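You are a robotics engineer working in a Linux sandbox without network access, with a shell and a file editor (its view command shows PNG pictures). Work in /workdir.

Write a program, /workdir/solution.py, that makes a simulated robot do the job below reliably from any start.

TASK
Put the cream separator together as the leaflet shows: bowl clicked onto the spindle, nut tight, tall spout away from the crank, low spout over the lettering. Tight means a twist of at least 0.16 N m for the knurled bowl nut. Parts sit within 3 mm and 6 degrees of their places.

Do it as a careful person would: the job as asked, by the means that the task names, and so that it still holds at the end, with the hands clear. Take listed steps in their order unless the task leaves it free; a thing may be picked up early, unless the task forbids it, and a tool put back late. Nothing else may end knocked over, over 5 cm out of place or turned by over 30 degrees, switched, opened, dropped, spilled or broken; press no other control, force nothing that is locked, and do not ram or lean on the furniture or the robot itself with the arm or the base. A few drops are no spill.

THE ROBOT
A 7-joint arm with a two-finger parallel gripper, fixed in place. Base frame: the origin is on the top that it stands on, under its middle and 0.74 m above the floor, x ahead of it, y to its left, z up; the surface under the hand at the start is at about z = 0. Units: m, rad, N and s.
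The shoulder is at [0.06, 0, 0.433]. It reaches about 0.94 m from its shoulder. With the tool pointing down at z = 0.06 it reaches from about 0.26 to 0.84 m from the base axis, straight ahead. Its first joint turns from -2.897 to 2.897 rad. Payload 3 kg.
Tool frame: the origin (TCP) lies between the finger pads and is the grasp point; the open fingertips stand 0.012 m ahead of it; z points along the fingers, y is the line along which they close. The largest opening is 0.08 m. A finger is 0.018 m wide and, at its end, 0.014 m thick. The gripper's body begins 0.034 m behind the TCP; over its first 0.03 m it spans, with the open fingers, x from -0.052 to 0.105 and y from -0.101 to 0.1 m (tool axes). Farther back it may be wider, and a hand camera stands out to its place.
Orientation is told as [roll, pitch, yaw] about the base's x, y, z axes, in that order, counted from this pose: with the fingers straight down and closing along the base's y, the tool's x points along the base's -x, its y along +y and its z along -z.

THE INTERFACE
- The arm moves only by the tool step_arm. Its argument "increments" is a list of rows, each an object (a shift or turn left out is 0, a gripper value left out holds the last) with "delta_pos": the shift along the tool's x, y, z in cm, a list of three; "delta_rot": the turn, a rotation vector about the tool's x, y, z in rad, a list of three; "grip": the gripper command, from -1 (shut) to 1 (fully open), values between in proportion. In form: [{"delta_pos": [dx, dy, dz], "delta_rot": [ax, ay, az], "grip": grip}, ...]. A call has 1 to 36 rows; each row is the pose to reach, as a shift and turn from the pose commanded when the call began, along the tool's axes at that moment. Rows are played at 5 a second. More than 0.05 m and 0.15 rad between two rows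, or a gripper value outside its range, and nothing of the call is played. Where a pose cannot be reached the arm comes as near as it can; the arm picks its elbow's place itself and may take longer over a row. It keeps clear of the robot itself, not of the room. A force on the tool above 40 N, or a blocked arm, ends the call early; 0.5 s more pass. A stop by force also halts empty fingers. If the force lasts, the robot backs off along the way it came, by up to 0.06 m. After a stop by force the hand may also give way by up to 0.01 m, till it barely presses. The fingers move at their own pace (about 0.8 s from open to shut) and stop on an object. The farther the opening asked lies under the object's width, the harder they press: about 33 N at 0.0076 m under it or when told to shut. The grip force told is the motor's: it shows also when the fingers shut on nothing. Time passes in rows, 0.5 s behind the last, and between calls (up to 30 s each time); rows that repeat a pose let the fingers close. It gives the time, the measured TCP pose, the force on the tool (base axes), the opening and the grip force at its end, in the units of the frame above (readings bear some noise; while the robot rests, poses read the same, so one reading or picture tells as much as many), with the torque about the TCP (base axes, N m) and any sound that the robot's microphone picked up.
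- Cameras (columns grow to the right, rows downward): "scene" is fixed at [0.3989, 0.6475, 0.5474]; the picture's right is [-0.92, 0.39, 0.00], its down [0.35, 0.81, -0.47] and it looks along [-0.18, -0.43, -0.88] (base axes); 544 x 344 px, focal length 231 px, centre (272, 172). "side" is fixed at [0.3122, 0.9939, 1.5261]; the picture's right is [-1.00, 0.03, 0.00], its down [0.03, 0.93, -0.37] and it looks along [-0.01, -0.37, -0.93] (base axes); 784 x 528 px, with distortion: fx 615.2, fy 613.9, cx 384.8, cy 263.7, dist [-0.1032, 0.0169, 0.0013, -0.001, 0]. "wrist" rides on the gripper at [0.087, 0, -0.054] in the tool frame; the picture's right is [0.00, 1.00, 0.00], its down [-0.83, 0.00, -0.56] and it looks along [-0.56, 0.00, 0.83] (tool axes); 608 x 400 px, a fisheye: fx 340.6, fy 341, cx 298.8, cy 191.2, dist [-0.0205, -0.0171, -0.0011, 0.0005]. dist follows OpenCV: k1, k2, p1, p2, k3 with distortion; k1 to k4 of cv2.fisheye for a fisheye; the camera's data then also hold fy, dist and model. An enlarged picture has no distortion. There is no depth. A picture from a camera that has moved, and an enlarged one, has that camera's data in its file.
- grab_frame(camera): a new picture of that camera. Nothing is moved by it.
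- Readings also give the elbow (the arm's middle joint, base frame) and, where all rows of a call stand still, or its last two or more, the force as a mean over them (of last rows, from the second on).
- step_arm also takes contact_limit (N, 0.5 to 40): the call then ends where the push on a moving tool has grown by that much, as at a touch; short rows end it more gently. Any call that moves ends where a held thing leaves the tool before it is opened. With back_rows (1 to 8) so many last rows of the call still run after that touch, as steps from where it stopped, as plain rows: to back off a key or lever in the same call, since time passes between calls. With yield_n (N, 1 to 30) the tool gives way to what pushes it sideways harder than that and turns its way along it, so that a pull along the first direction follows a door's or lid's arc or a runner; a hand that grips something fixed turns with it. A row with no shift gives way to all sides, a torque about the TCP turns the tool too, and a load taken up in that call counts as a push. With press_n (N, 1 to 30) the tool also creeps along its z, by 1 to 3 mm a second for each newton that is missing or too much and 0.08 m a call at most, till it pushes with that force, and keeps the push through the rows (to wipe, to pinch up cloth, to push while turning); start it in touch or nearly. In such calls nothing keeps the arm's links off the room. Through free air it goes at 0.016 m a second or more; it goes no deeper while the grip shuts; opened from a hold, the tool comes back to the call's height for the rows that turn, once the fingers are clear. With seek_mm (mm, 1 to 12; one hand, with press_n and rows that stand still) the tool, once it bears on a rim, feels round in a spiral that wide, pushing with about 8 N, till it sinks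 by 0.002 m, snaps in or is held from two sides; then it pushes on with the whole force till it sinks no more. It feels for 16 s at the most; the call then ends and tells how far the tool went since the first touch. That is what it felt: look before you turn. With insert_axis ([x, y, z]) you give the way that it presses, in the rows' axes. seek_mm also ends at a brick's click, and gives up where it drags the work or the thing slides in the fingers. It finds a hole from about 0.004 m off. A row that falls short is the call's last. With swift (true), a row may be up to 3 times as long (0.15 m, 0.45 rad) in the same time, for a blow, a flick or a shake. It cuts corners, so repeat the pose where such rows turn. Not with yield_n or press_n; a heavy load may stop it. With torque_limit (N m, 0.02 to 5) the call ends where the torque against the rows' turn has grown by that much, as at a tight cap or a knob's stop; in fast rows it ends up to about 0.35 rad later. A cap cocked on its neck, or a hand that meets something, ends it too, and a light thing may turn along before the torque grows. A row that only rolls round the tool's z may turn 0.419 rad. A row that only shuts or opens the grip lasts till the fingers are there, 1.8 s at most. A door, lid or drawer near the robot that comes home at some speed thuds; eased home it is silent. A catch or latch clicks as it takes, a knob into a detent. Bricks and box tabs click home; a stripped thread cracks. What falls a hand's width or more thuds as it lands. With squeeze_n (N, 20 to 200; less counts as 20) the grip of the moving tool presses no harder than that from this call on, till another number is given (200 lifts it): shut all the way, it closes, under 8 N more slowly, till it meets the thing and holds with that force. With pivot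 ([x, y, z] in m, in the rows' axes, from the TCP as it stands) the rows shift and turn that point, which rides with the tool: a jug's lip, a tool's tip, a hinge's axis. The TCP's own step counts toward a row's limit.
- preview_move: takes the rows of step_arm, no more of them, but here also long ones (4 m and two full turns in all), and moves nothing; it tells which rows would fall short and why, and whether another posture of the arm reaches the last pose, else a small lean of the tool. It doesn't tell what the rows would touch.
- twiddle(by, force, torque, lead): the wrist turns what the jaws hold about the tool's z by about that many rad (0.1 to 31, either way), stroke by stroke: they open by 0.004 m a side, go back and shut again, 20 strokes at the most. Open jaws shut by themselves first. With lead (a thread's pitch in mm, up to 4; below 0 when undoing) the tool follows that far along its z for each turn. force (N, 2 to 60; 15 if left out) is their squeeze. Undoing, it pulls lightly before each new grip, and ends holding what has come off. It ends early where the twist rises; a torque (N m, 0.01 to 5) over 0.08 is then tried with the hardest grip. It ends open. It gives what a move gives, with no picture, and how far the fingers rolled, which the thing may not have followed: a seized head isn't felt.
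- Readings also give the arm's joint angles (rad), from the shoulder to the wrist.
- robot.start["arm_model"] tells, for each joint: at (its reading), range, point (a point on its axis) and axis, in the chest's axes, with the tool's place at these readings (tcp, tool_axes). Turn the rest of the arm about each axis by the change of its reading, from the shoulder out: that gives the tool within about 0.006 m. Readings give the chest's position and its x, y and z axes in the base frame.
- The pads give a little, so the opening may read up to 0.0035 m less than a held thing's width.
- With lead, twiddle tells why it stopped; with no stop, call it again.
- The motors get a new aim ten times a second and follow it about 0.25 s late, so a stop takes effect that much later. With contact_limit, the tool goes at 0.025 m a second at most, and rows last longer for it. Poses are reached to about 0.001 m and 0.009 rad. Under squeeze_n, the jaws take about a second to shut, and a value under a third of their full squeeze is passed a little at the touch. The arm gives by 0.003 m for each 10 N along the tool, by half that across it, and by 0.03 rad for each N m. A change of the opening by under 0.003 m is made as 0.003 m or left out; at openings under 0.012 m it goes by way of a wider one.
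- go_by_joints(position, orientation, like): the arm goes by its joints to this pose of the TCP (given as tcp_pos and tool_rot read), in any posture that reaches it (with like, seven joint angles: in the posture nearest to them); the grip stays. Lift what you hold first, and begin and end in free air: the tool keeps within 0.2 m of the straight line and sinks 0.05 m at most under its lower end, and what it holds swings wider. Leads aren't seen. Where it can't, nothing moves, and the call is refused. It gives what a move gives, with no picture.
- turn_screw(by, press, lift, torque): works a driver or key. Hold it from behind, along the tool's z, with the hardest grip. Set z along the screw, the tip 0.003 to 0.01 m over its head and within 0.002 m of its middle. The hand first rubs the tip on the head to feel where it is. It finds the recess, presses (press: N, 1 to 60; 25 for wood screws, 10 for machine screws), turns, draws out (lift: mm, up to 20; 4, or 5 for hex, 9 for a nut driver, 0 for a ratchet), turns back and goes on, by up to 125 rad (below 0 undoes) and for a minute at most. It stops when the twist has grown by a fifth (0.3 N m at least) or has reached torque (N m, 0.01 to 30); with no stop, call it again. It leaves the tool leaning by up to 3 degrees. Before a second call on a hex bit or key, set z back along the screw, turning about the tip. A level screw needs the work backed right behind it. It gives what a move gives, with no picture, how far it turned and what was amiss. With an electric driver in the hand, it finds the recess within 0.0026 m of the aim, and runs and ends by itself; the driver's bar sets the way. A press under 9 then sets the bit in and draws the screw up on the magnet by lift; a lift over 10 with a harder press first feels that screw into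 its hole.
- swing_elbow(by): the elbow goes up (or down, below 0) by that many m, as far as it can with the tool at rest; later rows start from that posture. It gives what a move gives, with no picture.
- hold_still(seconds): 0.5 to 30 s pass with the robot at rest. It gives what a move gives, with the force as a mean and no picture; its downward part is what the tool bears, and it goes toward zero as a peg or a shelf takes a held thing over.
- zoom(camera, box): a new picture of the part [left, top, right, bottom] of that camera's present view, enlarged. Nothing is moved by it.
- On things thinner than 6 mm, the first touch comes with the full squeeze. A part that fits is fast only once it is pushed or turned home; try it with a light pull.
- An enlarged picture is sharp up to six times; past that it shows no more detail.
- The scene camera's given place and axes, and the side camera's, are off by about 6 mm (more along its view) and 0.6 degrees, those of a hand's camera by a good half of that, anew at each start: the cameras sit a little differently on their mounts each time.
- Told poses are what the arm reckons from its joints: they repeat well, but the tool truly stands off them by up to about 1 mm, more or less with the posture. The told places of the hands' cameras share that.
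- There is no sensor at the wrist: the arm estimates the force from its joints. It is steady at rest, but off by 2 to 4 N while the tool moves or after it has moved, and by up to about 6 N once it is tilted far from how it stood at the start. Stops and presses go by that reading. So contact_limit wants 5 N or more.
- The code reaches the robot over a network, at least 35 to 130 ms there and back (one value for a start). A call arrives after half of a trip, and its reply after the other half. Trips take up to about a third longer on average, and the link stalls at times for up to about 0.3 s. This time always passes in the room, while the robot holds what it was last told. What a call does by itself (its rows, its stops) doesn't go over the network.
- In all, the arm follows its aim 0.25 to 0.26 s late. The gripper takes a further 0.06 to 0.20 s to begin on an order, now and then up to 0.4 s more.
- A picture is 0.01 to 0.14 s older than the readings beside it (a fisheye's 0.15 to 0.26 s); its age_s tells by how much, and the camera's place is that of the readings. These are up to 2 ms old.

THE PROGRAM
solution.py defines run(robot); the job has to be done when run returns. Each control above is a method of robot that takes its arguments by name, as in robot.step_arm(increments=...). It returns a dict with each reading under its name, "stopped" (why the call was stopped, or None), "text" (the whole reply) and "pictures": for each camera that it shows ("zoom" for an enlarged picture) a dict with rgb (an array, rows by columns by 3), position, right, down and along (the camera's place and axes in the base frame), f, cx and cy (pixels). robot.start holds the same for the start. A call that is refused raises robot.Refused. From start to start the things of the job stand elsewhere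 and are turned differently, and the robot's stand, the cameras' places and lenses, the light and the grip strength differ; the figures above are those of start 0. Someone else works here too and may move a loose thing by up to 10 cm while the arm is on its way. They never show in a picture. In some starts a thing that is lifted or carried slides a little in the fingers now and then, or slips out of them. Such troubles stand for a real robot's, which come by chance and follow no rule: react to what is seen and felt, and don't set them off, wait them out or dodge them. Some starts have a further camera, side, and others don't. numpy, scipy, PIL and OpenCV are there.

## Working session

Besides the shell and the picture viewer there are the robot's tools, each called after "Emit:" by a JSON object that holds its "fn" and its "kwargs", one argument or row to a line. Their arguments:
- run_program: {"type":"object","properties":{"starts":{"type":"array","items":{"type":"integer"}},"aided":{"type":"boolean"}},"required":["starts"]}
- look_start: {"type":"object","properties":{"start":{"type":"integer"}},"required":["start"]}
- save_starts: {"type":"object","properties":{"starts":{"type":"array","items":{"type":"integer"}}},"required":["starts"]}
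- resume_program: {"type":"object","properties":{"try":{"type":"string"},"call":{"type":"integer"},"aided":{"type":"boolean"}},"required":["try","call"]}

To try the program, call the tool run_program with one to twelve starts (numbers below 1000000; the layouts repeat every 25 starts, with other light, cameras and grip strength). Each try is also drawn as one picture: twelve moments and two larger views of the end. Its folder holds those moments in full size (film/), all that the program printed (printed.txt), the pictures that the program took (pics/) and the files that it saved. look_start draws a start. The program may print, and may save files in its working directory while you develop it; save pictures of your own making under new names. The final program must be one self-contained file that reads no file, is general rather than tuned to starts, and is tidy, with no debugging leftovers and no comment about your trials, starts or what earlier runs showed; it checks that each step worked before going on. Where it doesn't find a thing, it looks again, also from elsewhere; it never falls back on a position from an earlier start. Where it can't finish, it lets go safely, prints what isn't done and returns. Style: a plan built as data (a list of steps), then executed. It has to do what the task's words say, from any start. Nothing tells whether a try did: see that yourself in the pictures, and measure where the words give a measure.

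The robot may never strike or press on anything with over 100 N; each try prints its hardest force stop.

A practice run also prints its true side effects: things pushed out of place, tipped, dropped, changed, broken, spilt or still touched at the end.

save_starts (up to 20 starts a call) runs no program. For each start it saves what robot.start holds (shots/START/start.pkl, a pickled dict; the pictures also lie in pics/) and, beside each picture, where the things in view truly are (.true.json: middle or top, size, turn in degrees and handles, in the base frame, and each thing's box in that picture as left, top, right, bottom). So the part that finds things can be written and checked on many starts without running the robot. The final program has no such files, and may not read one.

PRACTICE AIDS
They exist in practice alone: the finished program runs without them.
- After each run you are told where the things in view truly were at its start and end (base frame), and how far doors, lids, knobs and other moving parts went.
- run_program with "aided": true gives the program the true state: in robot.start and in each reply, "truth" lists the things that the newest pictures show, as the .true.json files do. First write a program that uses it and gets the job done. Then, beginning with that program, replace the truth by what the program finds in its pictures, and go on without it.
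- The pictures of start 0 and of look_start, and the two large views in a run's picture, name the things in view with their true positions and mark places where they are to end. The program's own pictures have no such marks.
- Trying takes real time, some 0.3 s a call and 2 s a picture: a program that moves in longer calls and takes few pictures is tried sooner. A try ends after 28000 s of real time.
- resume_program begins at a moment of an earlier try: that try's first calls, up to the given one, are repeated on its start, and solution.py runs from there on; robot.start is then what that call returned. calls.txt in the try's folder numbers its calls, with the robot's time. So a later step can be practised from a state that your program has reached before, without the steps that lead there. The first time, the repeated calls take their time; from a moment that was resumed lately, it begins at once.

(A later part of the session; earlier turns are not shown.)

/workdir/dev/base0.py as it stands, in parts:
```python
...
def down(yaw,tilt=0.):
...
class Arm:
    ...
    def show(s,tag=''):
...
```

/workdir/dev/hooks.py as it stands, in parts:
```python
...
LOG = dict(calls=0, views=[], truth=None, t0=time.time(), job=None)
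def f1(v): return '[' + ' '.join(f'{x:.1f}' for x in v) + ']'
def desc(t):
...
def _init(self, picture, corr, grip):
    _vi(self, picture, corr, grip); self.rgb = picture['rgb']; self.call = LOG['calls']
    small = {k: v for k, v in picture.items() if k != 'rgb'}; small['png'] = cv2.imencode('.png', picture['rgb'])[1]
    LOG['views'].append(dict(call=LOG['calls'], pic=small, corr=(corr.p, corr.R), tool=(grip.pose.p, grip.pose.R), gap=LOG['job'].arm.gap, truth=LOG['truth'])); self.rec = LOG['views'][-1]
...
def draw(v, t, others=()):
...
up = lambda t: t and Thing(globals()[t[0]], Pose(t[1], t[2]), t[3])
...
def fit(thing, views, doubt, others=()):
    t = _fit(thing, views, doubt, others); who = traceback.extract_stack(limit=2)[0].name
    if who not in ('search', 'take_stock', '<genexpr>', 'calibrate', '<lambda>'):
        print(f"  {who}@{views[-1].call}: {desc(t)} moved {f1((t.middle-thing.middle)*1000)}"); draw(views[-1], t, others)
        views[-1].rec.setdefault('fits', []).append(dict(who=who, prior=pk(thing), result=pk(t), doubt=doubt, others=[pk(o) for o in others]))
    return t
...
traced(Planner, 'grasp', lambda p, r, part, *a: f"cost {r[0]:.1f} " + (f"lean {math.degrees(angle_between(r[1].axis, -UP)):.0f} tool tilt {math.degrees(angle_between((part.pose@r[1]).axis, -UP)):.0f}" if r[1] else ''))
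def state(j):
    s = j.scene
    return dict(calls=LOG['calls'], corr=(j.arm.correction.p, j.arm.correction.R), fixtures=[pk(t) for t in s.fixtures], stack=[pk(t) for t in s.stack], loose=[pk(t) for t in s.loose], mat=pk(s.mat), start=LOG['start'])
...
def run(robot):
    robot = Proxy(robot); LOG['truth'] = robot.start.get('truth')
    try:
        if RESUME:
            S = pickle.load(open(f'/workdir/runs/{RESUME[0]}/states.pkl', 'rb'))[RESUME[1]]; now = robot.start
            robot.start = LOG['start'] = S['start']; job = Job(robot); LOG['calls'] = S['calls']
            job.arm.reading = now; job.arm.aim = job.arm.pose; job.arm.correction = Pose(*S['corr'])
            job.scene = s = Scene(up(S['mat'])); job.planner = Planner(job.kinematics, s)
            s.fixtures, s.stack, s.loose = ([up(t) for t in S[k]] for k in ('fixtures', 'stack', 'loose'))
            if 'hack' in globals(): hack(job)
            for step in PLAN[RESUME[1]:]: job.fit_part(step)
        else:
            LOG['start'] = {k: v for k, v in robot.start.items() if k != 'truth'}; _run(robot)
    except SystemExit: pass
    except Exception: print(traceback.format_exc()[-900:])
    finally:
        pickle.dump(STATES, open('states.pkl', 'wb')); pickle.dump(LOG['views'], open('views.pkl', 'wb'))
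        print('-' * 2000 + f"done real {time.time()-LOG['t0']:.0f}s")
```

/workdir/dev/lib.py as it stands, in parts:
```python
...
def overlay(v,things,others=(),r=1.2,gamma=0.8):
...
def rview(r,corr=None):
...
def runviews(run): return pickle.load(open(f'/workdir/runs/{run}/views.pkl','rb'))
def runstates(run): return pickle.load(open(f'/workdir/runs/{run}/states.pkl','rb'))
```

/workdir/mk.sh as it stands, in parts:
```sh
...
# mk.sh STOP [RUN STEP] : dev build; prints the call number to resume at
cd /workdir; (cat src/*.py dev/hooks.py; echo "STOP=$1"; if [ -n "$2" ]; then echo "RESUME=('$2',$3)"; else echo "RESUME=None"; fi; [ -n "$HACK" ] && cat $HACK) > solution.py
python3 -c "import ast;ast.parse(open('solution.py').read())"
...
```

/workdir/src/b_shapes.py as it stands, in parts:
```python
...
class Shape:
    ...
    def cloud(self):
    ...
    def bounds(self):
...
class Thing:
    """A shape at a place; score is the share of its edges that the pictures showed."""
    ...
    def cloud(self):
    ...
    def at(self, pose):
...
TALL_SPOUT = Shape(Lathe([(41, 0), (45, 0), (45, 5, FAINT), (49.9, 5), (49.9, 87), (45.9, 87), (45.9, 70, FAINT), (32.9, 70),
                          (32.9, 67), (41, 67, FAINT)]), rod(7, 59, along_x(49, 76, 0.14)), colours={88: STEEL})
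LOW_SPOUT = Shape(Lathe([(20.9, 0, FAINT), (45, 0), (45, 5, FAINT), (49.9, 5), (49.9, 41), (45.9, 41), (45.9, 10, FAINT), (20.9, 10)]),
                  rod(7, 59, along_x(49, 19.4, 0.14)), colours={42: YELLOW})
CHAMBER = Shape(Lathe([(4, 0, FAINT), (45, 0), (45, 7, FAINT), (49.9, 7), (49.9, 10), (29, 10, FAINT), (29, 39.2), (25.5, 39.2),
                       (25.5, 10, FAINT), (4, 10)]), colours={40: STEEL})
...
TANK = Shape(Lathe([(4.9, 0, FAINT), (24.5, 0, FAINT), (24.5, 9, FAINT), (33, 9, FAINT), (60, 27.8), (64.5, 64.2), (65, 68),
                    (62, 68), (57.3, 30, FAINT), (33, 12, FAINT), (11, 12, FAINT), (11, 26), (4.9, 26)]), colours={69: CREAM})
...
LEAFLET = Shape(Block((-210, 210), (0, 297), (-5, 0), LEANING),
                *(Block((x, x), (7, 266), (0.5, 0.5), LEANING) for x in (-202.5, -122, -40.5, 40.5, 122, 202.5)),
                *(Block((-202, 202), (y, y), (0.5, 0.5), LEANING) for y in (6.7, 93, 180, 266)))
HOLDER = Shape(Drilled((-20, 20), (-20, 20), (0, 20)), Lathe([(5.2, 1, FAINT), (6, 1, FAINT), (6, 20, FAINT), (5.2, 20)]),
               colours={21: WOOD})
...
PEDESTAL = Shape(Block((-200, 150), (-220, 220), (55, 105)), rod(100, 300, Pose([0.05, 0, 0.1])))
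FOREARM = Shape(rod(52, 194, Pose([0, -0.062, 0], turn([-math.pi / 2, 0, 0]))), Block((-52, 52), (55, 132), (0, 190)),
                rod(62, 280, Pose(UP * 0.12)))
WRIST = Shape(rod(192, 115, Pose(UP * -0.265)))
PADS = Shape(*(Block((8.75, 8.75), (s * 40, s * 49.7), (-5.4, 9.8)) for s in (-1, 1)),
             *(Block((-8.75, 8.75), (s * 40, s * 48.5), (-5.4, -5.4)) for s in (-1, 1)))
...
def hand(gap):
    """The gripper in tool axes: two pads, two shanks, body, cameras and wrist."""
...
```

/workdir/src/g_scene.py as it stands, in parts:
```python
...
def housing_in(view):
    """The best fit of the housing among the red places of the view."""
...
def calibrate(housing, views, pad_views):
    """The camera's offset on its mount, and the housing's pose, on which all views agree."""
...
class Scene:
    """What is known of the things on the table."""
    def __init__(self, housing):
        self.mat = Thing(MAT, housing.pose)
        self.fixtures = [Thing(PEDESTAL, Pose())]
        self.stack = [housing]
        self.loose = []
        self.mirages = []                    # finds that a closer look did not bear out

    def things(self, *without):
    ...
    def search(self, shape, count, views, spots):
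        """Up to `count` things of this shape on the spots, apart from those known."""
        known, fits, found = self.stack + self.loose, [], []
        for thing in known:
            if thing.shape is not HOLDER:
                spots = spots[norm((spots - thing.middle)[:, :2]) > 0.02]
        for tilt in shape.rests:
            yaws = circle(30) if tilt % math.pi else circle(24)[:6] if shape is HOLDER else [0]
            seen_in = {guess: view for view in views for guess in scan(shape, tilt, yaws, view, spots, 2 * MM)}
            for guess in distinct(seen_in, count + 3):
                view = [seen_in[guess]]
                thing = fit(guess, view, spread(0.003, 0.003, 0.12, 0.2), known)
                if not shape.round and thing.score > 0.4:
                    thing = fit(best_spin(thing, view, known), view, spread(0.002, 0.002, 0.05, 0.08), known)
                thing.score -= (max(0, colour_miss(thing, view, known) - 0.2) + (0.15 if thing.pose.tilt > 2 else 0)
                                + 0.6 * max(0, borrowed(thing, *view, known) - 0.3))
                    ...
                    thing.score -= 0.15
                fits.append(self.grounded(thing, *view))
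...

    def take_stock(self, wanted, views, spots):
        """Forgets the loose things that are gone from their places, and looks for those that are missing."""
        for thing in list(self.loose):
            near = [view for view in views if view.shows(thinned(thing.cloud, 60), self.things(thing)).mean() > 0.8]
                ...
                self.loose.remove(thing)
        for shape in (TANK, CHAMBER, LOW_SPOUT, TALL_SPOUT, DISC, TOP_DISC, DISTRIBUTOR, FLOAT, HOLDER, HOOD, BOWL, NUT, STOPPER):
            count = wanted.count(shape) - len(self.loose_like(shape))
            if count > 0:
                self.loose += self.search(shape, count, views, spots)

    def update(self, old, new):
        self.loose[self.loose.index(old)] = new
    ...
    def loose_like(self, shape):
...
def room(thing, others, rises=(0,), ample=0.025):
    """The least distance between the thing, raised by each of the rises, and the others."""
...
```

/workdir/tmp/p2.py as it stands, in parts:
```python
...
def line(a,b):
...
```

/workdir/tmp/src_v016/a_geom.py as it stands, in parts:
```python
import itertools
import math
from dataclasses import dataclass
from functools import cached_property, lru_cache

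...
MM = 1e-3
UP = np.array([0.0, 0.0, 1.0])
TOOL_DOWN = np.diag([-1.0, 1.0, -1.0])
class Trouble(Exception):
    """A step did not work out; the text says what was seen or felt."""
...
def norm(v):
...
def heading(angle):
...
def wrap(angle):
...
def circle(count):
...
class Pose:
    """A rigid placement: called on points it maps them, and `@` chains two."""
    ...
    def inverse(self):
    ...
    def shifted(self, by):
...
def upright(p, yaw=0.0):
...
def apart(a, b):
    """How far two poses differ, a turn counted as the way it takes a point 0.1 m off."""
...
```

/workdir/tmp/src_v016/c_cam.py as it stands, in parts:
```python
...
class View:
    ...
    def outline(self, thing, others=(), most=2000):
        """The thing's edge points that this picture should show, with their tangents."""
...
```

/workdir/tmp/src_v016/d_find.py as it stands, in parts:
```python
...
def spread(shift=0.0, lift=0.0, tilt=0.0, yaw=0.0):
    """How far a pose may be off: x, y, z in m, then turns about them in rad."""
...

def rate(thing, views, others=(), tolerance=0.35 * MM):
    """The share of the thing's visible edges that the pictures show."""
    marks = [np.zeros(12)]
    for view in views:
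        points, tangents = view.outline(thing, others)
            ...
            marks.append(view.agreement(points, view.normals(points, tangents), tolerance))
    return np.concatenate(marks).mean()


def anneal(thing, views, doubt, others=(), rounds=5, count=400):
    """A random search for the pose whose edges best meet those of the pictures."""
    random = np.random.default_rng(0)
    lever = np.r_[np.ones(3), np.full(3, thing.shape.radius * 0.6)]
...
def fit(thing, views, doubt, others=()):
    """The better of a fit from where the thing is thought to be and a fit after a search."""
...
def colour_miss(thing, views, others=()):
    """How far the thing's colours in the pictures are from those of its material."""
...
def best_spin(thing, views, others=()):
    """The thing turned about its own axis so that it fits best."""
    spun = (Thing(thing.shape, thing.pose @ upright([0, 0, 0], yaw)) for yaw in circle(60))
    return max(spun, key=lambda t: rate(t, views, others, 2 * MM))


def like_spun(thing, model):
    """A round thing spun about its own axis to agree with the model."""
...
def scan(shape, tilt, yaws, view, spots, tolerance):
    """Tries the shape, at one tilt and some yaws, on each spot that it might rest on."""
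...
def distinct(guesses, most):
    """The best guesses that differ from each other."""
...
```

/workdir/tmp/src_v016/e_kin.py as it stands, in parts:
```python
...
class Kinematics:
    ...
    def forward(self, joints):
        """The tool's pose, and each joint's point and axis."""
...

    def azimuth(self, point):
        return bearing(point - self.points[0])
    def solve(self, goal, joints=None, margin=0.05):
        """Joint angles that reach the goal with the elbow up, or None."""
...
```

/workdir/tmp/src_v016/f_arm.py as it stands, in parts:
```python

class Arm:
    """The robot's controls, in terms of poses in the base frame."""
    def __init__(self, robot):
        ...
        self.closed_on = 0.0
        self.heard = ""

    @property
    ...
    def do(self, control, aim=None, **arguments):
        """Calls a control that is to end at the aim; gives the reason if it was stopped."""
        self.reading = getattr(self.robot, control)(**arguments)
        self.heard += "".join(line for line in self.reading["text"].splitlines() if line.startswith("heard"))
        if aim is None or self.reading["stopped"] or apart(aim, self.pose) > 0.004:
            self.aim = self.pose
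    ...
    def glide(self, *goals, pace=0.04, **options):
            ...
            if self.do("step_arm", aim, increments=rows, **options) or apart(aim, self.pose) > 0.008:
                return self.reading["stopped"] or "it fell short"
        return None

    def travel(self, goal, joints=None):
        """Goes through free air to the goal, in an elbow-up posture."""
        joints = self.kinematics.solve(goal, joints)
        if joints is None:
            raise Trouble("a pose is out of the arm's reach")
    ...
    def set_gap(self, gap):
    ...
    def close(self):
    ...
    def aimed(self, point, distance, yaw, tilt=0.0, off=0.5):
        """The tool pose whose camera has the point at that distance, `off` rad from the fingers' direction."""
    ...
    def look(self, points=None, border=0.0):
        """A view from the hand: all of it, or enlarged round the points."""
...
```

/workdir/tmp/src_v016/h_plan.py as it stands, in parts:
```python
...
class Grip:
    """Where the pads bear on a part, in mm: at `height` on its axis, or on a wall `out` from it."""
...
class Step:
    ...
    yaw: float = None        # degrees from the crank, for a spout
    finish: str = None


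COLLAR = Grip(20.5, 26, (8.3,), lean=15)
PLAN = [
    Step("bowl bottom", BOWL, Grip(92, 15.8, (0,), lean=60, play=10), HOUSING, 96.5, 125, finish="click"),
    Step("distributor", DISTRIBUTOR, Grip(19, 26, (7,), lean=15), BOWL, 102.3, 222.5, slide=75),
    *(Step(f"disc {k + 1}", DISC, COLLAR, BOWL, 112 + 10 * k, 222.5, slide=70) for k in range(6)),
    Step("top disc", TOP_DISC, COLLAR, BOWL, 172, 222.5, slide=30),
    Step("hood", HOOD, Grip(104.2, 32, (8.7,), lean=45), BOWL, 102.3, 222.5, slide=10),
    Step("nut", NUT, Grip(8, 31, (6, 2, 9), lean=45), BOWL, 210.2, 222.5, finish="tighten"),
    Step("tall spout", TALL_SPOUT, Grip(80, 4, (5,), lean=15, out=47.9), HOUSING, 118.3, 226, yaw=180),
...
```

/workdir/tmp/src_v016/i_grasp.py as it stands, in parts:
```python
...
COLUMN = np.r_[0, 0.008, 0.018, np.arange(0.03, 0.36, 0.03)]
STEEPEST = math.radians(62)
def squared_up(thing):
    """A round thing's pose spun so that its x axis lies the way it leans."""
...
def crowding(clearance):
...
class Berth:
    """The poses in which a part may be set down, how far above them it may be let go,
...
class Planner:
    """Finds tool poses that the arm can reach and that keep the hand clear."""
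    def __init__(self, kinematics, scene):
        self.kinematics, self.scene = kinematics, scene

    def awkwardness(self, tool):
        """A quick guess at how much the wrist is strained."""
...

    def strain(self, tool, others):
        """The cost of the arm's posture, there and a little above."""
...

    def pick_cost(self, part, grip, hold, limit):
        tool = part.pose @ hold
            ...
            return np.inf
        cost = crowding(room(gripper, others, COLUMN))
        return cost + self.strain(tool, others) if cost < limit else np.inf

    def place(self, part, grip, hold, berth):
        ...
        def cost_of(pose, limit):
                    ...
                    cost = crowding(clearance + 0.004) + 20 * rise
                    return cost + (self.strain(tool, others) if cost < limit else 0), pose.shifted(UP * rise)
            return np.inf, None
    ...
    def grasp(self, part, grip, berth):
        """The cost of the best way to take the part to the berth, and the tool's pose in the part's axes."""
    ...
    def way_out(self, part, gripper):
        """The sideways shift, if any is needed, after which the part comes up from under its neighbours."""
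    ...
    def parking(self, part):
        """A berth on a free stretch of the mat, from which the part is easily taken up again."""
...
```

View /workdir/tmp/m.png

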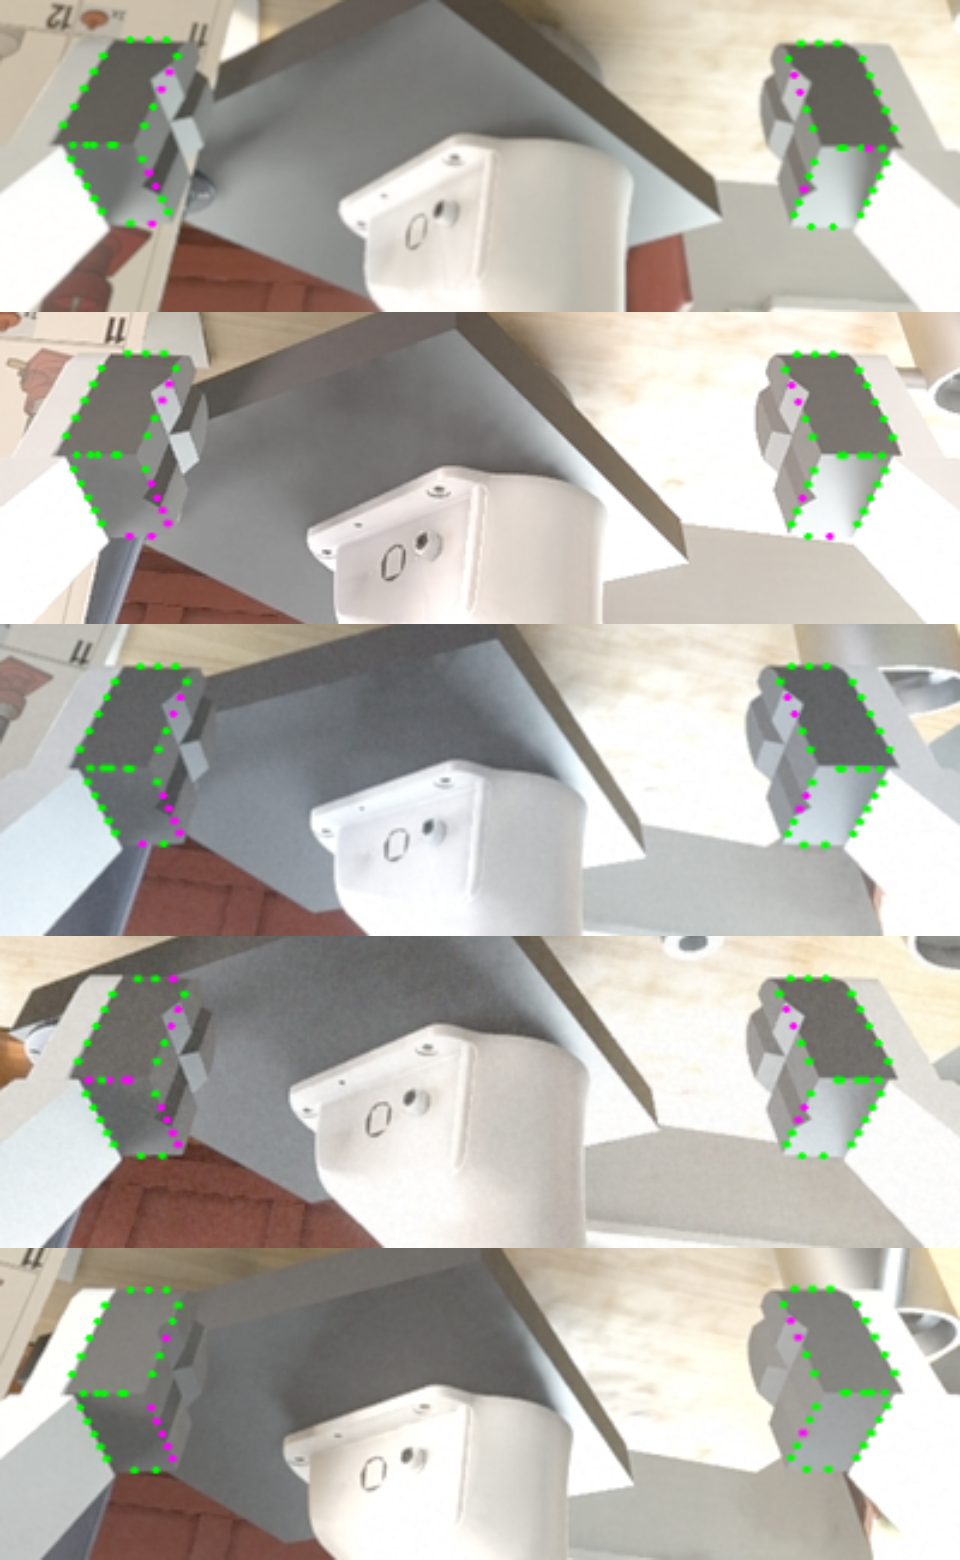

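```bash
cd /workdir && python3 - <<'E'
def sub(f,a,b):
    s=open(f).read(); assert s.count(a)==1,(f,a,s.count(a)); open(f,'w').write(s.replace(a,b))
sub('src/e_kin.py','''    def azimuth(self, point):''','''    def forearm(self, joints):
        _, points, axes = self.forward(joints)
        return Thing(FOREARM, Pose(points[5], np.array([np.cross(axes[4], axes[5]), axes[5], -axes[4]]).T))

    def azimuth(self, point):''')
sub('src/d_find.py','''    """The thing turned about its own axis so that it fits best."""
    spun = (Thing(thing.shape, thing.pose @ upright([0, 0, 0], yaw)) for yaw in circle(60))
    return max(spun, key=lambda t: rate(t, views, others, 2 * MM))
''','''    """The thing turned about its own axis so that its edges that are seen most outnumber those that are not."""
    spun = (Thing(thing.shape, thing.pose @ upright([0, 0, 0], yaw)) for yaw in circle(90))
    best = max(spun, key=lambda t: (marks_of(t, views, others, 1.5 * MM) - 0.5).sum())
    return fit(best, views, spread(0.002, 0.002, 0.04, 0.05), others)
''')
sub('src/d_find.py','''def rate(thing, views, others=(), tolerance=0.35 * MM):
    """The share of the thing's visible edges that the pictures show."""
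    marks = [np.zeros(12)]
''','''def marks_of(thing, views, others, tolerance):
    """For each edge point that should be visible, how well the pictures show it."""
    marks = [np.zeros(12)]
''')
sub('src/d_find.py','''    return np.concatenate(marks).mean()
''','''    return np.concatenate(marks)


def rate(thing, views, others=(), tolerance=0.35 * MM):
    return marks_of(thing, views, others, tolerance).mean()
''')
sub('src/g_scene.py','''thing = fit(best_spin(thing, view, known), view, spread(0.002, 0.002, 0.05, 0.08), known)''','''thing = best_spin(thing, view, known)''')
sub('src/g_scene.py','''        self.fixtures = [Thing(PEDESTAL, Pose())]
''','''        self.pedestal = Thing(PEDESTAL, Pose())
        self.fixtures = [self.pedestal]
''')
sub('src/g_scene.py','''        """Forgets the loose things that are gone from their places, and looks for those that are missing."""
''','''        """Forgets the loose things that are gone from their places, looks for those that are missing, and gives these."""
''')
sub('src/g_scene.py','''        for shape in (TANK, CHAMBER,''','''        old = len(self.loose)
        for shape in (TANK, CHAMBER,''')
sub('src/g_scene.py','''                self.loose += self.search(shape, count, views, spots)
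''','''                self.loose += self.search(shape, count, views, spots)
        return self.loose[old:]
''')
# planner
sub('src/i_grasp.py','''        self.kinematics, self.scene = kinematics, scene
''','''        self.kinematics, self.scene = kinematics, scene
        self.tried = []                      # tool poses that have been tried on the present part
''')
s=open('src/i_grasp.py').read(); a=s.index('    def strain('); b=s.index('    def pick_cost(')
s=s[:a]+'''    def forearm_room(self, joints, *without):
        return room(self.kinematics.forearm(joints), self.scene.things(self.scene.pedestal, *without), ample=0.05)

    def strain(self, tool, part):
        """The cost of the arm's posture, there and a little above."""
        joints = self.kinematics.solve(tool)
        if joints is None or self.kinematics.solve(tool.shifted(UP * 0.1), joints) is None:
            return np.inf
        clearance = self.forearm_room(joints, part)
        if clearance < 0.02:
            return np.inf
        margin = np.minimum(joints - self.kinematics.low, self.kinematics.high - joints)[[4, 5, 6]].min()
        return 8 * max(0, 0.4 - margin) + 2 * abs(joints[2]) + 3 * max(0, 0.25 - joints[5]) + 100 * (0.05 - clearance)

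    def crossing(self, start, joints, goal, load):
        """The lowest way, from above the start to above the goal, that takes the load (in tool axes) clear of everything."""
        scene, target = self.scene, self.kinematics.solve(goal)
        if target is None:
            raise Trouble("a pose is out of the arm's reach")
        for height in np.arange(min(start.p[2], goal.p[2]), 0.65, 0.025):
            ends = [self.kinematics.solve(pose.shifted(UP * max(0, height - pose.p[2])), near)
                    for pose, near in ((start, joints), (goal, target))]
            if ends[0] is None or ends[1] is None:
                continue
            path = [self.kinematics.forward(q)[0] for q in np.linspace(*ends, 2 + int(abs(ends[1] - ends[0]).max() / 0.1))]
            if all(room(Thing(WRIST, pose), scene.things(scene.pedestal)) > 0.018 for pose in path) and all(
                    min(scene.height(swept.sketch), room(swept, scene.things())) > 0.018
                    for swept in (thing.at(pose @ thing.pose) for pose in path for thing in load)):
                return path
        raise Trouble("no clear way for the hand")

    def may_descend(self, top, joints, bottom):
        """Whether the forearm, from this posture at the top, stays clear on the way to the bottom."""
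        for share in np.linspace(0, 1, 5):
            joints = self.kinematics.solve(bottom.shifted((top.p - bottom.p) * (1 - share)), joints)
            if joints is None or self.forearm_room(joints) < 0.014:
                return False
        return True

'''+s[b:]
open('src/i_grasp.py','w').write(s)
sub('src/i_grasp.py','''        cost = crowding(room(gripper, others, COLUMN))
        return cost + self.strain(tool, others) if cost < limit else np.inf''','''        cost = crowding(room(gripper, others, COLUMN)) + 5 * sum(apart(tool, tried) < 0.04 for tried in self.tried)
        return cost + self.strain(tool, part) if cost < limit else np.inf''')
sub('src/i_grasp.py','''(self.strain(tool, others) if cost < limit else 0)''','''(self.strain(tool, part) if cost < limit else 0)''')
# plan
sub('src/h_plan.py','''    finish: str = None
''','''    finish: str = None       # what fastens it
    travel: float = 0.0      # and how much farther down that takes it
''')
sub('src/h_plan.py','''96.5, 125, finish="click"),''','''96.5, 125, finish="click", travel=1.5),''')
sub('src/h_plan.py','''222.5, finish="tighten"),''','''223.5, finish="tighten", travel=13.3),''')
sub('src/h_plan.py','COLLAR = Grip(20.5, 26, (8.3,), lean=15)','COLLAR = Grip(20.5, 26, (9,), lean=15)')
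sub('src/f_arm.py','''                return self.reading["stopped"] or "it fell short"''','''                return self.reading["stopped"] or SHORT''')
sub('src/f_arm.py','''class Arm:''','''SHORT = "it fell short"


class Arm:''')
sub('src/f_arm.py','''    def travel(self, goal, joints=None):
        """Goes through free air to the goal, in an elbow-up posture."""
        joints = self.kinematics.solve(goal, joints)
''','''    def travel(self, goal):
        """Goes through free air to the goal, in an elbow-up posture."""
        joints = self.kinematics.solve(goal)
''')
E
cat > src/j_job.py <<'E'


# ---------------------------------------------------------------- doing it

class Job:
    def __init__(self, robot):
        self.arm = Arm(robot)
        self.kinematics = self.arm.kinematics
        self.scene = self.planner = None
        self.held = None                     # the part between the pads, placed in tool axes
        self.astray = None                   # a part that has left the hand and has not been seen since
        self.surveys = 0

    @property
    def carried(self):
        return self.held.at(self.arm.pose @ self.held.pose)

    @property
    def remaining(self):
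        return PLAN[len(self.scene.stack) - 1:] if self.scene else PLAN

    # ----- getting about

    def glide(self, *goals, **options):
        """Moves the tool; says why it was stopped, if it was, and notices a part that leaves the hand."""
        stopped = self.arm.glide(*goals, **options)
        if self.held and self.arm.gap < 0.6 * self.arm.closed_on:
            self.astray, self.held = self.carried, None
            raise Trouble("it slipped out of the fingers")
        return stopped

    def reach(self, *goals, **options):
        """Moves the tool through free air; says whether it got to the last goal."""
        for _ in range(3):
            stopped = self.glide(*goals, **options)
            if stopped not in (None, SHORT):
                self.glide(self.arm.aim.shifted(UP * 0.03), contact_limit=10)
                raise Trouble(f"the arm was stopped: {stopped}")
            goals, miss = goals[-1:], apart(goals[-1], self.arm.pose)
            if miss < 0.003 or miss > 0.03:
                break
        return miss < 0.005

    def rise(self, by, **options):
        self.reach(self.arm.aim.shifted(UP * by), **options)

    def move(self, goal, onward=0.0):
        """Up, across and down again, in a posture in which the arm can go `onward` farther down."""
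        arm, planner, bottom = self.arm, self.planner, goal.shifted(-UP * onward)
        load = [Thing(hand(round(arm.gap, 2)), Pose())] + ([self.held] if self.held else [])
        path = planner.crossing(arm.aim, arm.joints, goal, load)
        top, there = path[-1], self.reach(*path)
        if not (there and abs(arm.joints[2]) < 0.7 and planner.may_descend(top, arm.joints, bottom)):
            level = top.p[2] + 0.06 if there else max(0.5, top.p[2])
            self.rise(max(0, level - arm.pose.p[2]))
            top = goal.shifted(UP * (level - goal.p[2]))
            arm.travel(top)
            if not planner.may_descend(top, arm.joints, bottom):
                raise Trouble("there is no room for the forearm")
        slow = np.arange(min(top.p[2] - goal.p[2], 0.09), 0.004, -0.013)
        if len(slow) and not self.reach(*(goal.shifted(UP * height) for height in slow), goal):
            raise Trouble("the arm falls short of a pose")

    # ----- looking

    def over(self, point, height):
        """The tool pose for looking down on the table round the point."""
        slant = math.atan2(max(0.03, norm(point[:2]) - 0.52), height)
        return self.arm.aimed(point, height / math.cos(slant), self.kinematics.azimuth(point), 0.47 - slant, 0.47)

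    def view_over(self, point, half, height):
        self.move(self.over(point, height))
        return self.arm.look(point, half)

    def find_housing(self):
        """Finds the housing, and from several sides of it the true seat of the camera."""
        arm, first = self.arm, self.kinematics.azimuth(self.arm.pose.p)
        arm.set_gap(0.08)
        for azimuth in first + np.array([0, -0.5, 0.5, -1, 1]):
            arm.travel(self.over(0.5 * heading(azimuth), 0.6))
            housing = housing_in(arm.look())
            if housing and housing.score > 0.55:
                break
        else:
            raise Trouble("the housing is not to be seen")
        views, pad_views = [], []
        for distance, yaw, tilt, off in ((0.34, -1.5, 0.55, 0.45), (0.35, -1.2, 0, 0.6), (0.31, 0, 0.3, 0.3), (0.48, 0.3, 0, 0.35),
                                         (0.35, 1.5, 0, 0.6), (0.33, 1.5, 0.55, 0.7), (0.32, 3.1, -0.1, 0.4)):
            pose = arm.aimed(housing.middle, distance, self.kinematics.azimuth(housing.middle) + yaw, tilt, off)
            if self.kinematics.solve(pose) is not None:
                arm.travel(pose)
                views.append(arm.look(housing.cloud, 0.015))
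                if len(views) % 2:
                    pad_views.append(arm.look(arm.pose(PADS.sketch), 0.012))
        doubt = spread(0.006, 0.005, 0.015, 0.03)
        housing = max((housing.at(upright(housing.pose.p, housing.pose.yaw + yaw)) for yaw in circle(4)),
                      key=lambda turned: sum(fit(turned, [view], doubt).score for view in views[::2]))
        arm.correction, housing = calibrate(housing, views, pad_views)
        self.scene = Scene(housing)
        self.planner = Planner(self.kinematics, self.scene)

    def find_leaflet(self):
        frame = self.scene.mat.pose
        self.arm.travel(self.over(frame([0.36, 0.26, 0.05]), 0.5))
        view = self.arm.look()
        spots = self.scene.spots(frame([0.38, 0.22, 0]), 0.2, 0.12, 0.006) * [1, 1, 0]
        guesses = distinct(scan(LEAFLET, 0, frame.yaw + np.arange(-0.5, 0.5, 0.04), view, spots, 0.004), 5)
        self.scene.fixtures.append(max((fit(guess, [view], spread(0.006, 0.003, 0.01, 0.04)) for guess in guesses),
                                       key=lambda thing: thing.score))

    def take_stock(self, views, spots):
        """Brings the list of loose things up to date; a spout is seen from above, where nothing hides its tube."""
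        scene = self.scene
        for thing in scene.take_stock([step.shape for step in self.remaining] + [HOLDER], views, spots):
            if thing.shape in SPOUTS:
                scene.update(thing, best_spin(thing, [self.view_over(thing.middle, 0.13, 0.33)], scene.things(thing)))

    def survey(self):
        """Looks along the whole table for the loose parts, each time from other places."""
        frame, count = self.scene.mat.pose, 5 + self.surveys % 3
        across, height = (0.02, -0.06, 0.1)[self.surveys % 3], (0.52, 0.46, 0.42)[self.surveys % 3]
        self.surveys += 1
        self.arm.set_gap(0.08)
        views = [self.view_over(frame([x, across, 0]), 0.52 * height, height) for x in np.linspace(0.44, -0.44, count)]
        self.take_stock(views, self.scene.spots(frame([0, 0.04, 0]), 0.62, 0.28))

    def look_round(self, point):
        """Looks for what has moved near the point."""
        self.rise(0.03)
        self.arm.set_gap(0.08)
        self.take_stock([self.view_over(point * [1, 1, 0], 0.2, 0.46)], self.scene.spots(point, 0.16, 0.16))

    def inspect(self, thing):
        """The thing as seen from where the hand is now; None where too little of it is in view."""
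        others, view = self.scene.things(thing), self.arm.look(thing.sketch, 0.02)
        if len(view.outline(thing, others)[0]) < 40:
            return None
        seen = fit(thing, [view], spread(0.004, 0.003, 0.06, 0.05), others)
        if seen.score < 0.6:
            seen = max(seen, fit(thing, [view], spread(0.01, 0.005, 0.15, 0.2), others), key=lambda t: t.score)
        seen.score -= max(0, colour_miss(seen, [view], others) - 0.25)
        return like_spun(seen, thing)

    def in_hand(self):
        """Measures how the part sits between the pads."""
        tool, part = self.arm.pose, self.carried
        view = self.arm.look(part.sketch, 0.02)
        slips = [np.r_[size * axis, 0, 0, 0] for size, axis in zip((0.002, 0.0005, 0.002), tool.R.T)]
        twists = [size * np.r_[np.cross(axis, part.middle - tool.p), axis] for size, axis in zip((0.02, 0.08, 0.03), tool.R.T)]
        doubt = np.array(slips + twists)
        seen = fit(part, [view], doubt, self.scene.stack)
        if seen.score < 0.65:
            seen = max(seen, fit(part, [view], 3 * doubt, self.scene.stack), key=lambda t: t.score)
        self.held = seen.at(tool.inverse @ like_spun(seen, part).pose)

    # ----- taking a part

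    def look_closely(self, part, gripper):
        """Corrects the places of the part and of what stands close to it or to the gripper."""
        scene = self.scene
        near = [thing for thing in scene.loose if thing is not part
                and min(room(gripper, [thing], COLUMN[:5]), room(part, [thing]) + 0.008) < 0.015]
        for thing in near + [part]:
            seen = self.inspect(thing)
            if seen and seen.score > 0.45:
                seen = scene.update(thing, seen)
            elif thing is part or seen and seen.score < 0.2:
                scene.loose.remove(thing)
                scene.mirages.append(thing)
                self.look_round(thing.middle)
                raise Trouble("things are not where they were")
        return seen

    def approach(self, step):
        """Hovers over a part for the step; gives it, and the tool's pose on it for the seat or else for a new hold."""
        scene, planner, grip = self.scene, self.planner, step.grip
        if not scene.loose_like(step.shape):
            self.survey()
        if not scene.loose_like(step.shape):
            raise Trouble("it is not to be seen")
        for part in sorted(scene.loose_like(step.shape), key=lambda thing: -thing.score):
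            for second_look in (False, True, True):
                part = scene.update(part, squared_up(part))
                hold = planner.grasp(part, grip, self.berth(step))[1] or planner.grasp(part, grip, planner.parking(part))[1]
                if second_look and not hold:
                    break
                self.arm.set_gap(grip.opening if hold else 0.08)
                if hold:
                    tool = part.pose @ hold
                    planner.tried.append(tool)
                    hover = part.cloud[:, 2].max() + 0.045 - tool.p[2]
                    self.move(tool.shifted(UP * hover), hover)
                else:
                    tool = upright(part.middle) @ Pose(R=TOOL_DOWN)
                    self.move(self.over(part.middle, 0.3))
                part = self.look_closely(part, Thing(hand(grip.opening), tool))
                if hold and planner.pick_cost(part, grip, hold, np.inf) < np.inf:
                    return part, hold
        raise Trouble("there is no room for the hand round it")

    def pick(self, step):
        arm, grip = self.arm, step.grip
        part, hold = self.approach(step)
        tool = part.pose @ hold
        self.reach(tool.shifted((arm.aim.p - tool.p) * UP), tool.shifted(UP * 0.022), pace=0.012)
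        if not self.lower(tool, 0.002, contact_limit=6):
            self.look_round(part.middle)
            raise Trouble("the fingers met something on the way down")
        shift = self.planner.way_out(part, Thing(hand(grip.width * MM), tool))
        arm.close()
        if not -0.004 < arm.gap - grip.width * MM < 0.003 or arm.gap < MM:
            arm.set_gap(grip.opening)
            self.look_round(part.middle)
            raise Trouble("the fingers did not close on it as they should")
        self.scene.loose.remove(part)
        self.planner.tried.clear()
        self.held = part.at(hold.inverse)
        if shift.any():
            self.reach(arm.aim.shifted(UP * 0.002), arm.aim.shifted(UP * 0.002 + shift), pace=0.005)
        self.rise(0.04, pace=0.011)
        self.in_hand()

    # ----- setting a part down

    def seat(self, step):
        housing, base = self.scene.stack[0].pose, next(thing.pose for thing in self.scene.stack if thing.shape is step.onto)
        mouth = base(UP * (housing.p[2] + step.entry * MM - base.p[2]))
        return upright([*mouth[:2], housing.p[2] + step.seat * MM], housing.yaw + math.radians(step.yaw or 0))

    def berth(self, step, yaws=None):
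        yaws = [0] if step.yaw is not None else circle(12) if yaws is None else yaws
        return Berth([self.seat(step) @ upright([0, 0, 0], yaw) for yaw in yaws], step.slide * MM,
                     0.1 if step.finish == "tighten" else STEEPEST + 0.1, step.grip.slack * MM)

    def holding(self, pose):
        """The tool's pose that puts the held part at this one."""
        return pose @ self.held.pose.inverse

    def lower(self, goal, within, beyond=0.0, **feel):
        """Goes straight down to the goal's height, or to a touch `beyond` it; says whether the tool got within so much."""
        for _ in range(5):
            before = self.arm.pose.p[2]
            self.glide(self.arm.aim.shifted(UP * (goal.p[2] - beyond - self.arm.aim.p[2])), **feel)
            if self.arm.pose.p[2] < goal.p[2] + within:
                return True
            if self.arm.pose.p[2] > before - 0.001:
                break
        return False

    def let_go(self, grip):
        self.astray, self.held = self.carried, None
        self.arm.set_gap(grip.release)
        self.rise(0.055, pace=0.014)
        self.arm.set_gap(0.07)

    def park(self, grip):
        """Sets the held part down on a free stretch of the mat."""
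        goal = self.planner.place(self.held, grip, self.held.pose.inverse, self.planner.parking(self.carried))[1]
        if goal is None:
            raise Trouble("there is no way to set it down")
        over = goal.shifted(UP * 0.025)
        self.move(self.holding(over), 0.025)
        self.in_hand()
        self.reach(self.holding(over))
        self.lower(self.holding(goal), 0.002, 0.003, contact_limit=6, pace=0.003)
        self.let_go(grip)
        self.scene.loose.append(self.astray)
        self.astray = None

    def line_up(self, step):
        """Holds the part over its seat; gives the pose at which to let go, or None if the hold does not allow it."""
        seat, yaws = self.seat(step), None
        for _ in range(5):
            goal = self.planner.place(self.held, step.grip, self.held.pose.inverse, self.berth(step, yaws))[1]
            if goal is None:
                if yaws is None:
                    return None
                yaws = None
                continue
            yaws, height = [goal.yaw - seat.yaw], seat.p[2] + (step.entry - step.seat + 22) * MM - goal.p[2]
            self.move(self.holding(goal.shifted(UP * height)), height)
            self.in_hand()
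            if apart(self.carried.pose, goal.shifted(UP * height)) < 0.006:
                return goal
        raise Trouble("it will not stay still in the fingers")

    def insert(self, step, goal):
        """Lowers the lined-up part to the goal, giving way to what guides it."""
        seat = self.seat(step)
        above = goal.shifted(UP * (seat.p[2] + (step.entry - step.seat + 6) * MM - goal.p[2]))
        self.reach(self.holding(above), pace=0.012)
        beyond = 0.003 if goal.p[2] < seat.p[2] + MM else 0
        goal = goal.shifted(UP * step.travel * MM)
        if self.lower(self.holding(goal), 0.0025, beyond, pace=0.003, yield_n=3, contact_limit=10):
            return
        self.in_hand()
        if self.carried.pose.p[2] > goal.p[2] + 0.0025:
            self.arm.do("step_arm", increments=[{}] * 4, press_n=8, seek_mm=3, insert_axis=(-UP @ self.arm.pose.R).tolist())
            if not self.lower(self.holding(goal), 0.0025, beyond, pace=0.003, yield_n=3, contact_limit=10):
                self.glide(self.holding(self.carried.pose.shifted(UP * (above.p[2] - self.carried.pose.p[2]))), pace=0.006, yield_n=3)
                raise Trouble("it does not go down")

    def click(self, step):
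        """Presses the part down, each time harder, till it is heard to snap in."""
        for force in (14, 22, 30, 37):
            if not self.arm.heard_click:
                self.glide(self.arm.aim.shifted(-UP * 0.02), contact_limit=force, pace=0.003)
        if not self.arm.heard_click:
            self.rise(0.04, pace=0.005)
            raise Trouble("it does not click home")

    def tighten(self, step):
        """Runs the nut down till the twist rises with it on its seat; else takes it off again."""
        for _ in range(4):
            stopped = self.arm.do("twiddle", by=25, force=20, torque=TORQUE, lead=PITCH)
            if stopped:
                break
        if "twist" in (stopped or "") and self.carried.pose.p[2] < self.seat(step).p[2] + 0.003:
            return
        for _ in range(4):
            if self.arm.do("twiddle", by=-25, force=30, torque=2 * TORQUE, lead=-PITCH):
                break
        self.let_go(step.grip)
        raise Trouble("it does not run down tight")

    def place(self, step):
        goal = self.line_up(step)
        if goal is None:
            return self.park(step.grip)
        self.arm.heard_click = False
        self.insert(step, goal)
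        if step.finish:
            getattr(self, step.finish)(step)
        self.let_go(step.grip)
        self.account_for(step, fastened=bool(step.finish))

    def account_for(self, step, fastened=False):
        """Finds out where the part went that left the hand: onto its seat, or elsewhere."""
        scene, part, seat = self.scene, self.astray, self.seat(step)
        if norm((part.middle - seat.p)[:2]) > 0.1:
            self.astray = None
            return self.look_round(part.middle)
        seated = part.at(upright(seat.p, part.pose.yaw if step.yaw is None else seat.yaw))
        azimuth, rim, views = self.kinematics.azimuth(seat.p), part.shape.bounds[1][1], []
        for pose in (self.over(seated.middle, 0.3) if part.shape in SPOUTS else None,
                     *(self.arm.aimed(seated.middle, 0.25, azimuth + yaw) for yaw in (0.0, 1.2))):
            if pose:
                self.move(pose)
            views.append(self.arm.look(np.vstack([seated.sketch, part.sketch]), 0.06 if part.shape in SPOUTS else 0.02))
            seen = max((fit(guess, views, spread(0.0015, 0.004, 0.03, 0.05), scene.stack) for guess in (seated, part)),
                       key=lambda thing: thing.score)
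            if part.shape in SPOUTS:
                seen = best_spin(seen, views, scene.stack)
            off = seated.pose.inverse @ seen.pose
            good = (seen.score > 0.5 and norm(off.p[:2]) < 0.0028 and -0.005 < off.p[2] < 0.0022
                    and off.tilt < min(0.08, 0.0018 / rim) and (step.yaw is None or abs(off.yaw) < 0.07))
            if good:
                break
        self.astray = None
        if fastened or good and not step.finish:
            return scene.stack.append(seen if good else seated)
        if seen.score > 0.5 and off.p[2] > -0.005:
            scene.loose.append(seen)
            raise Trouble("it does not sit right")
        self.look_round(part.middle)
        raise Trouble("it is not on its seat")

    def fit_part(self, step):
        """Works at the step till the part is seen on its seat."""
        for _ in range(12):
            try:
                if self.astray:
                    self.account_for(step)
                elif self.held:
                    self.place(step)
                else:
                    self.pick(step)
            except (Trouble, self.arm.robot.Refused) as trouble:
                print(f"{step.name}: {trouble}")
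            if step not in self.remaining:
                return
        raise Trouble(f"the {step.name} would not go on")

    def withdraw(self):
        """Sets down what is in the hand, and takes the hand clear."""
        try:
            if self.held:
                self.park(self.remaining[0].grip)
            self.rise(max(0.0, 0.5 - self.arm.pose.p[2]))
        except (Trouble, self.arm.robot.Refused) as trouble:
            print(f"On withdrawing: {trouble}")


def run(robot):
    job = Job(robot)
    try:
        job.find_housing()
        job.find_leaflet()
        job.survey()
        for step in PLAN:
            job.fit_part(step)
    except (Trouble, robot.Refused) as trouble:
        print(f"Stopped: {trouble}. Not done: {', '.join(step.name for step in job.remaining)}.")
    else:
        print("The separator is together.")
    job.withdraw()
E
python3 - <<'E'
def sub(f,a,b):
    s=open(f).read(); assert s.count(a)==1,(f,a,s.count(a)); open(f,'w').write(s.replace(a,b))
import os; os.chdir('/workdir')
sub('src/f_arm.py','''        self.heard = ""
''','''        self.heard_click = False
''')
sub('src/f_arm.py','''        self.heard += "".join(line for line in self.reading["text"].splitlines() if line.startswith("heard"))
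''','''        self.heard_click |= bool(re.search("^heard.*(snap|click)", self.reading["text"], re.MULTILINE))
''')
sub('src/a_geom.py','import math\n','import math\nimport re\n')
sub('src/h_plan.py','COLLAR = Grip','TORQUE, PITCH = 0.25, 2      # of the nut, in N m and mm\nSPOUTS = TALL_SPOUT, LOW_SPOUT\nCOLLAR = Grip')
sub('dev/hooks.py',"('search', 'take_stock', '<genexpr>', 'calibrate', '<lambda>')","('search', 'take_stock', '<genexpr>', 'calibrate', '<lambda>', 'matched', 'best_spin')")
sub('dev/hooks.py',"def state(j):","""_bs = best_spin
def best_spin(thing, views, others=()):
    t = _bs(thing, views, others)
    if traceback.extract_stack(limit=2)[0].name != 'search': print(f"  spin@{views[-1].call}: {desc(t)} was {math.degrees(wrap(t.pose.yaw-thing.pose.yaw)):.0f} off"); draw(views[-1], t, others)
    return t
_af = Job.account_for
def _account(self, step, **k):
    n = len(self.scene.stack); seat = self.seat(step); _af(self, step, **k)
    if len(self.scene.stack) > n:
        t = self.scene.stack[-1]; print("  seat", desc(t), "off", f1(seat.inverse(t.pose.p) * 1000)); draw(LOG['last'], t, self.scene.stack[:-1])
Job.account_for = _account
def state(j):""")
sub('dev/hooks.py',"self.rgb = picture['rgb']; self.call","LOG['last'] = self; self.rgb = picture['rgb']; self.call")
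sub('dev/hooks.py',"            if 'hack' in globals()","            s.pedestal = s.fixtures[0]\n            if 'hack' in globals()")
E
cat > tmp/p4.py <<'E'
exec(open('/workdir/dev/lib.py').read())
# leaflet fit + spout spin on old data
for run in ('016_start2','016_start4','016_start5'):
    V=runviews(run); S=runstates(run); st=S[0]; frame=up(st['mat']).pose; sc=Scene(up(st['mat']))
    r=[r for r in V if r['pic'].get('model')=='fisheye'][-1]; view=rview(r); t0=time.time()
    spots = sc.spots(frame([0.38, 0.22, 0]), 0.2, 0.12, 0.006) * [1, 1, 0]
    guesses = distinct(scan(LEAFLET, 0, frame.yaw + np.arange(-0.5, 0.5, 0.04), view, spots, 0.004), 5)
    L=max((fit(guess, [view], spread(0.006, 0.003, 0.01, 0.04)) for guess in guesses),key=lambda thing: thing.score)
    old=up(st['fixtures'][1]); print(run,frame.inverse(L.pose.p)*1000,L.pose.yaw-frame.yaw,L.score,'old',frame.inverse(old.pose.p)*1000,old.pose.yaw-frame.yaw,old.score,time.time()-t0)
E
python3 tmp/p4.py
```

```text
016_start2 [354.121 210.846  -5.761] -0.08623012719060386 0.6439655108343475 old [352.146 212.044  -3.58 ] -0.0783386300194393 0.8689372967928648 2.9636313915252686
016_start4 [337.76  206.875  -5.166] 0.04963999669399588 0.7040829501948203 old [428.503 206.649  -3.276] 0.04912281066089297 0.6138978227546197 2.86438250541687
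016_start5 [338.357 187.567  -5.467] -0.04272114193765031 0.6603399828455091 old [374.971 187.12  -12.615] -0.040544105131174124 0.6382859507855931 2.92511248588562
```

```bash
cd /workdir && cat >> tmp/p4.py <<'E'
    cv2.imwrite(f'tmp/lf{run}.png',cv2.resize(overlay(view,[L],r=1),None,fx=1.3,fy=1.3))
E
python3 tmp/p4.py >/dev/null && python3 mont.py tmp/m.png 2 790 tmp/lf016_start2.png tmp/lf016_start4.png tmp/lf016_start5.png
```

```text
(no output)
```

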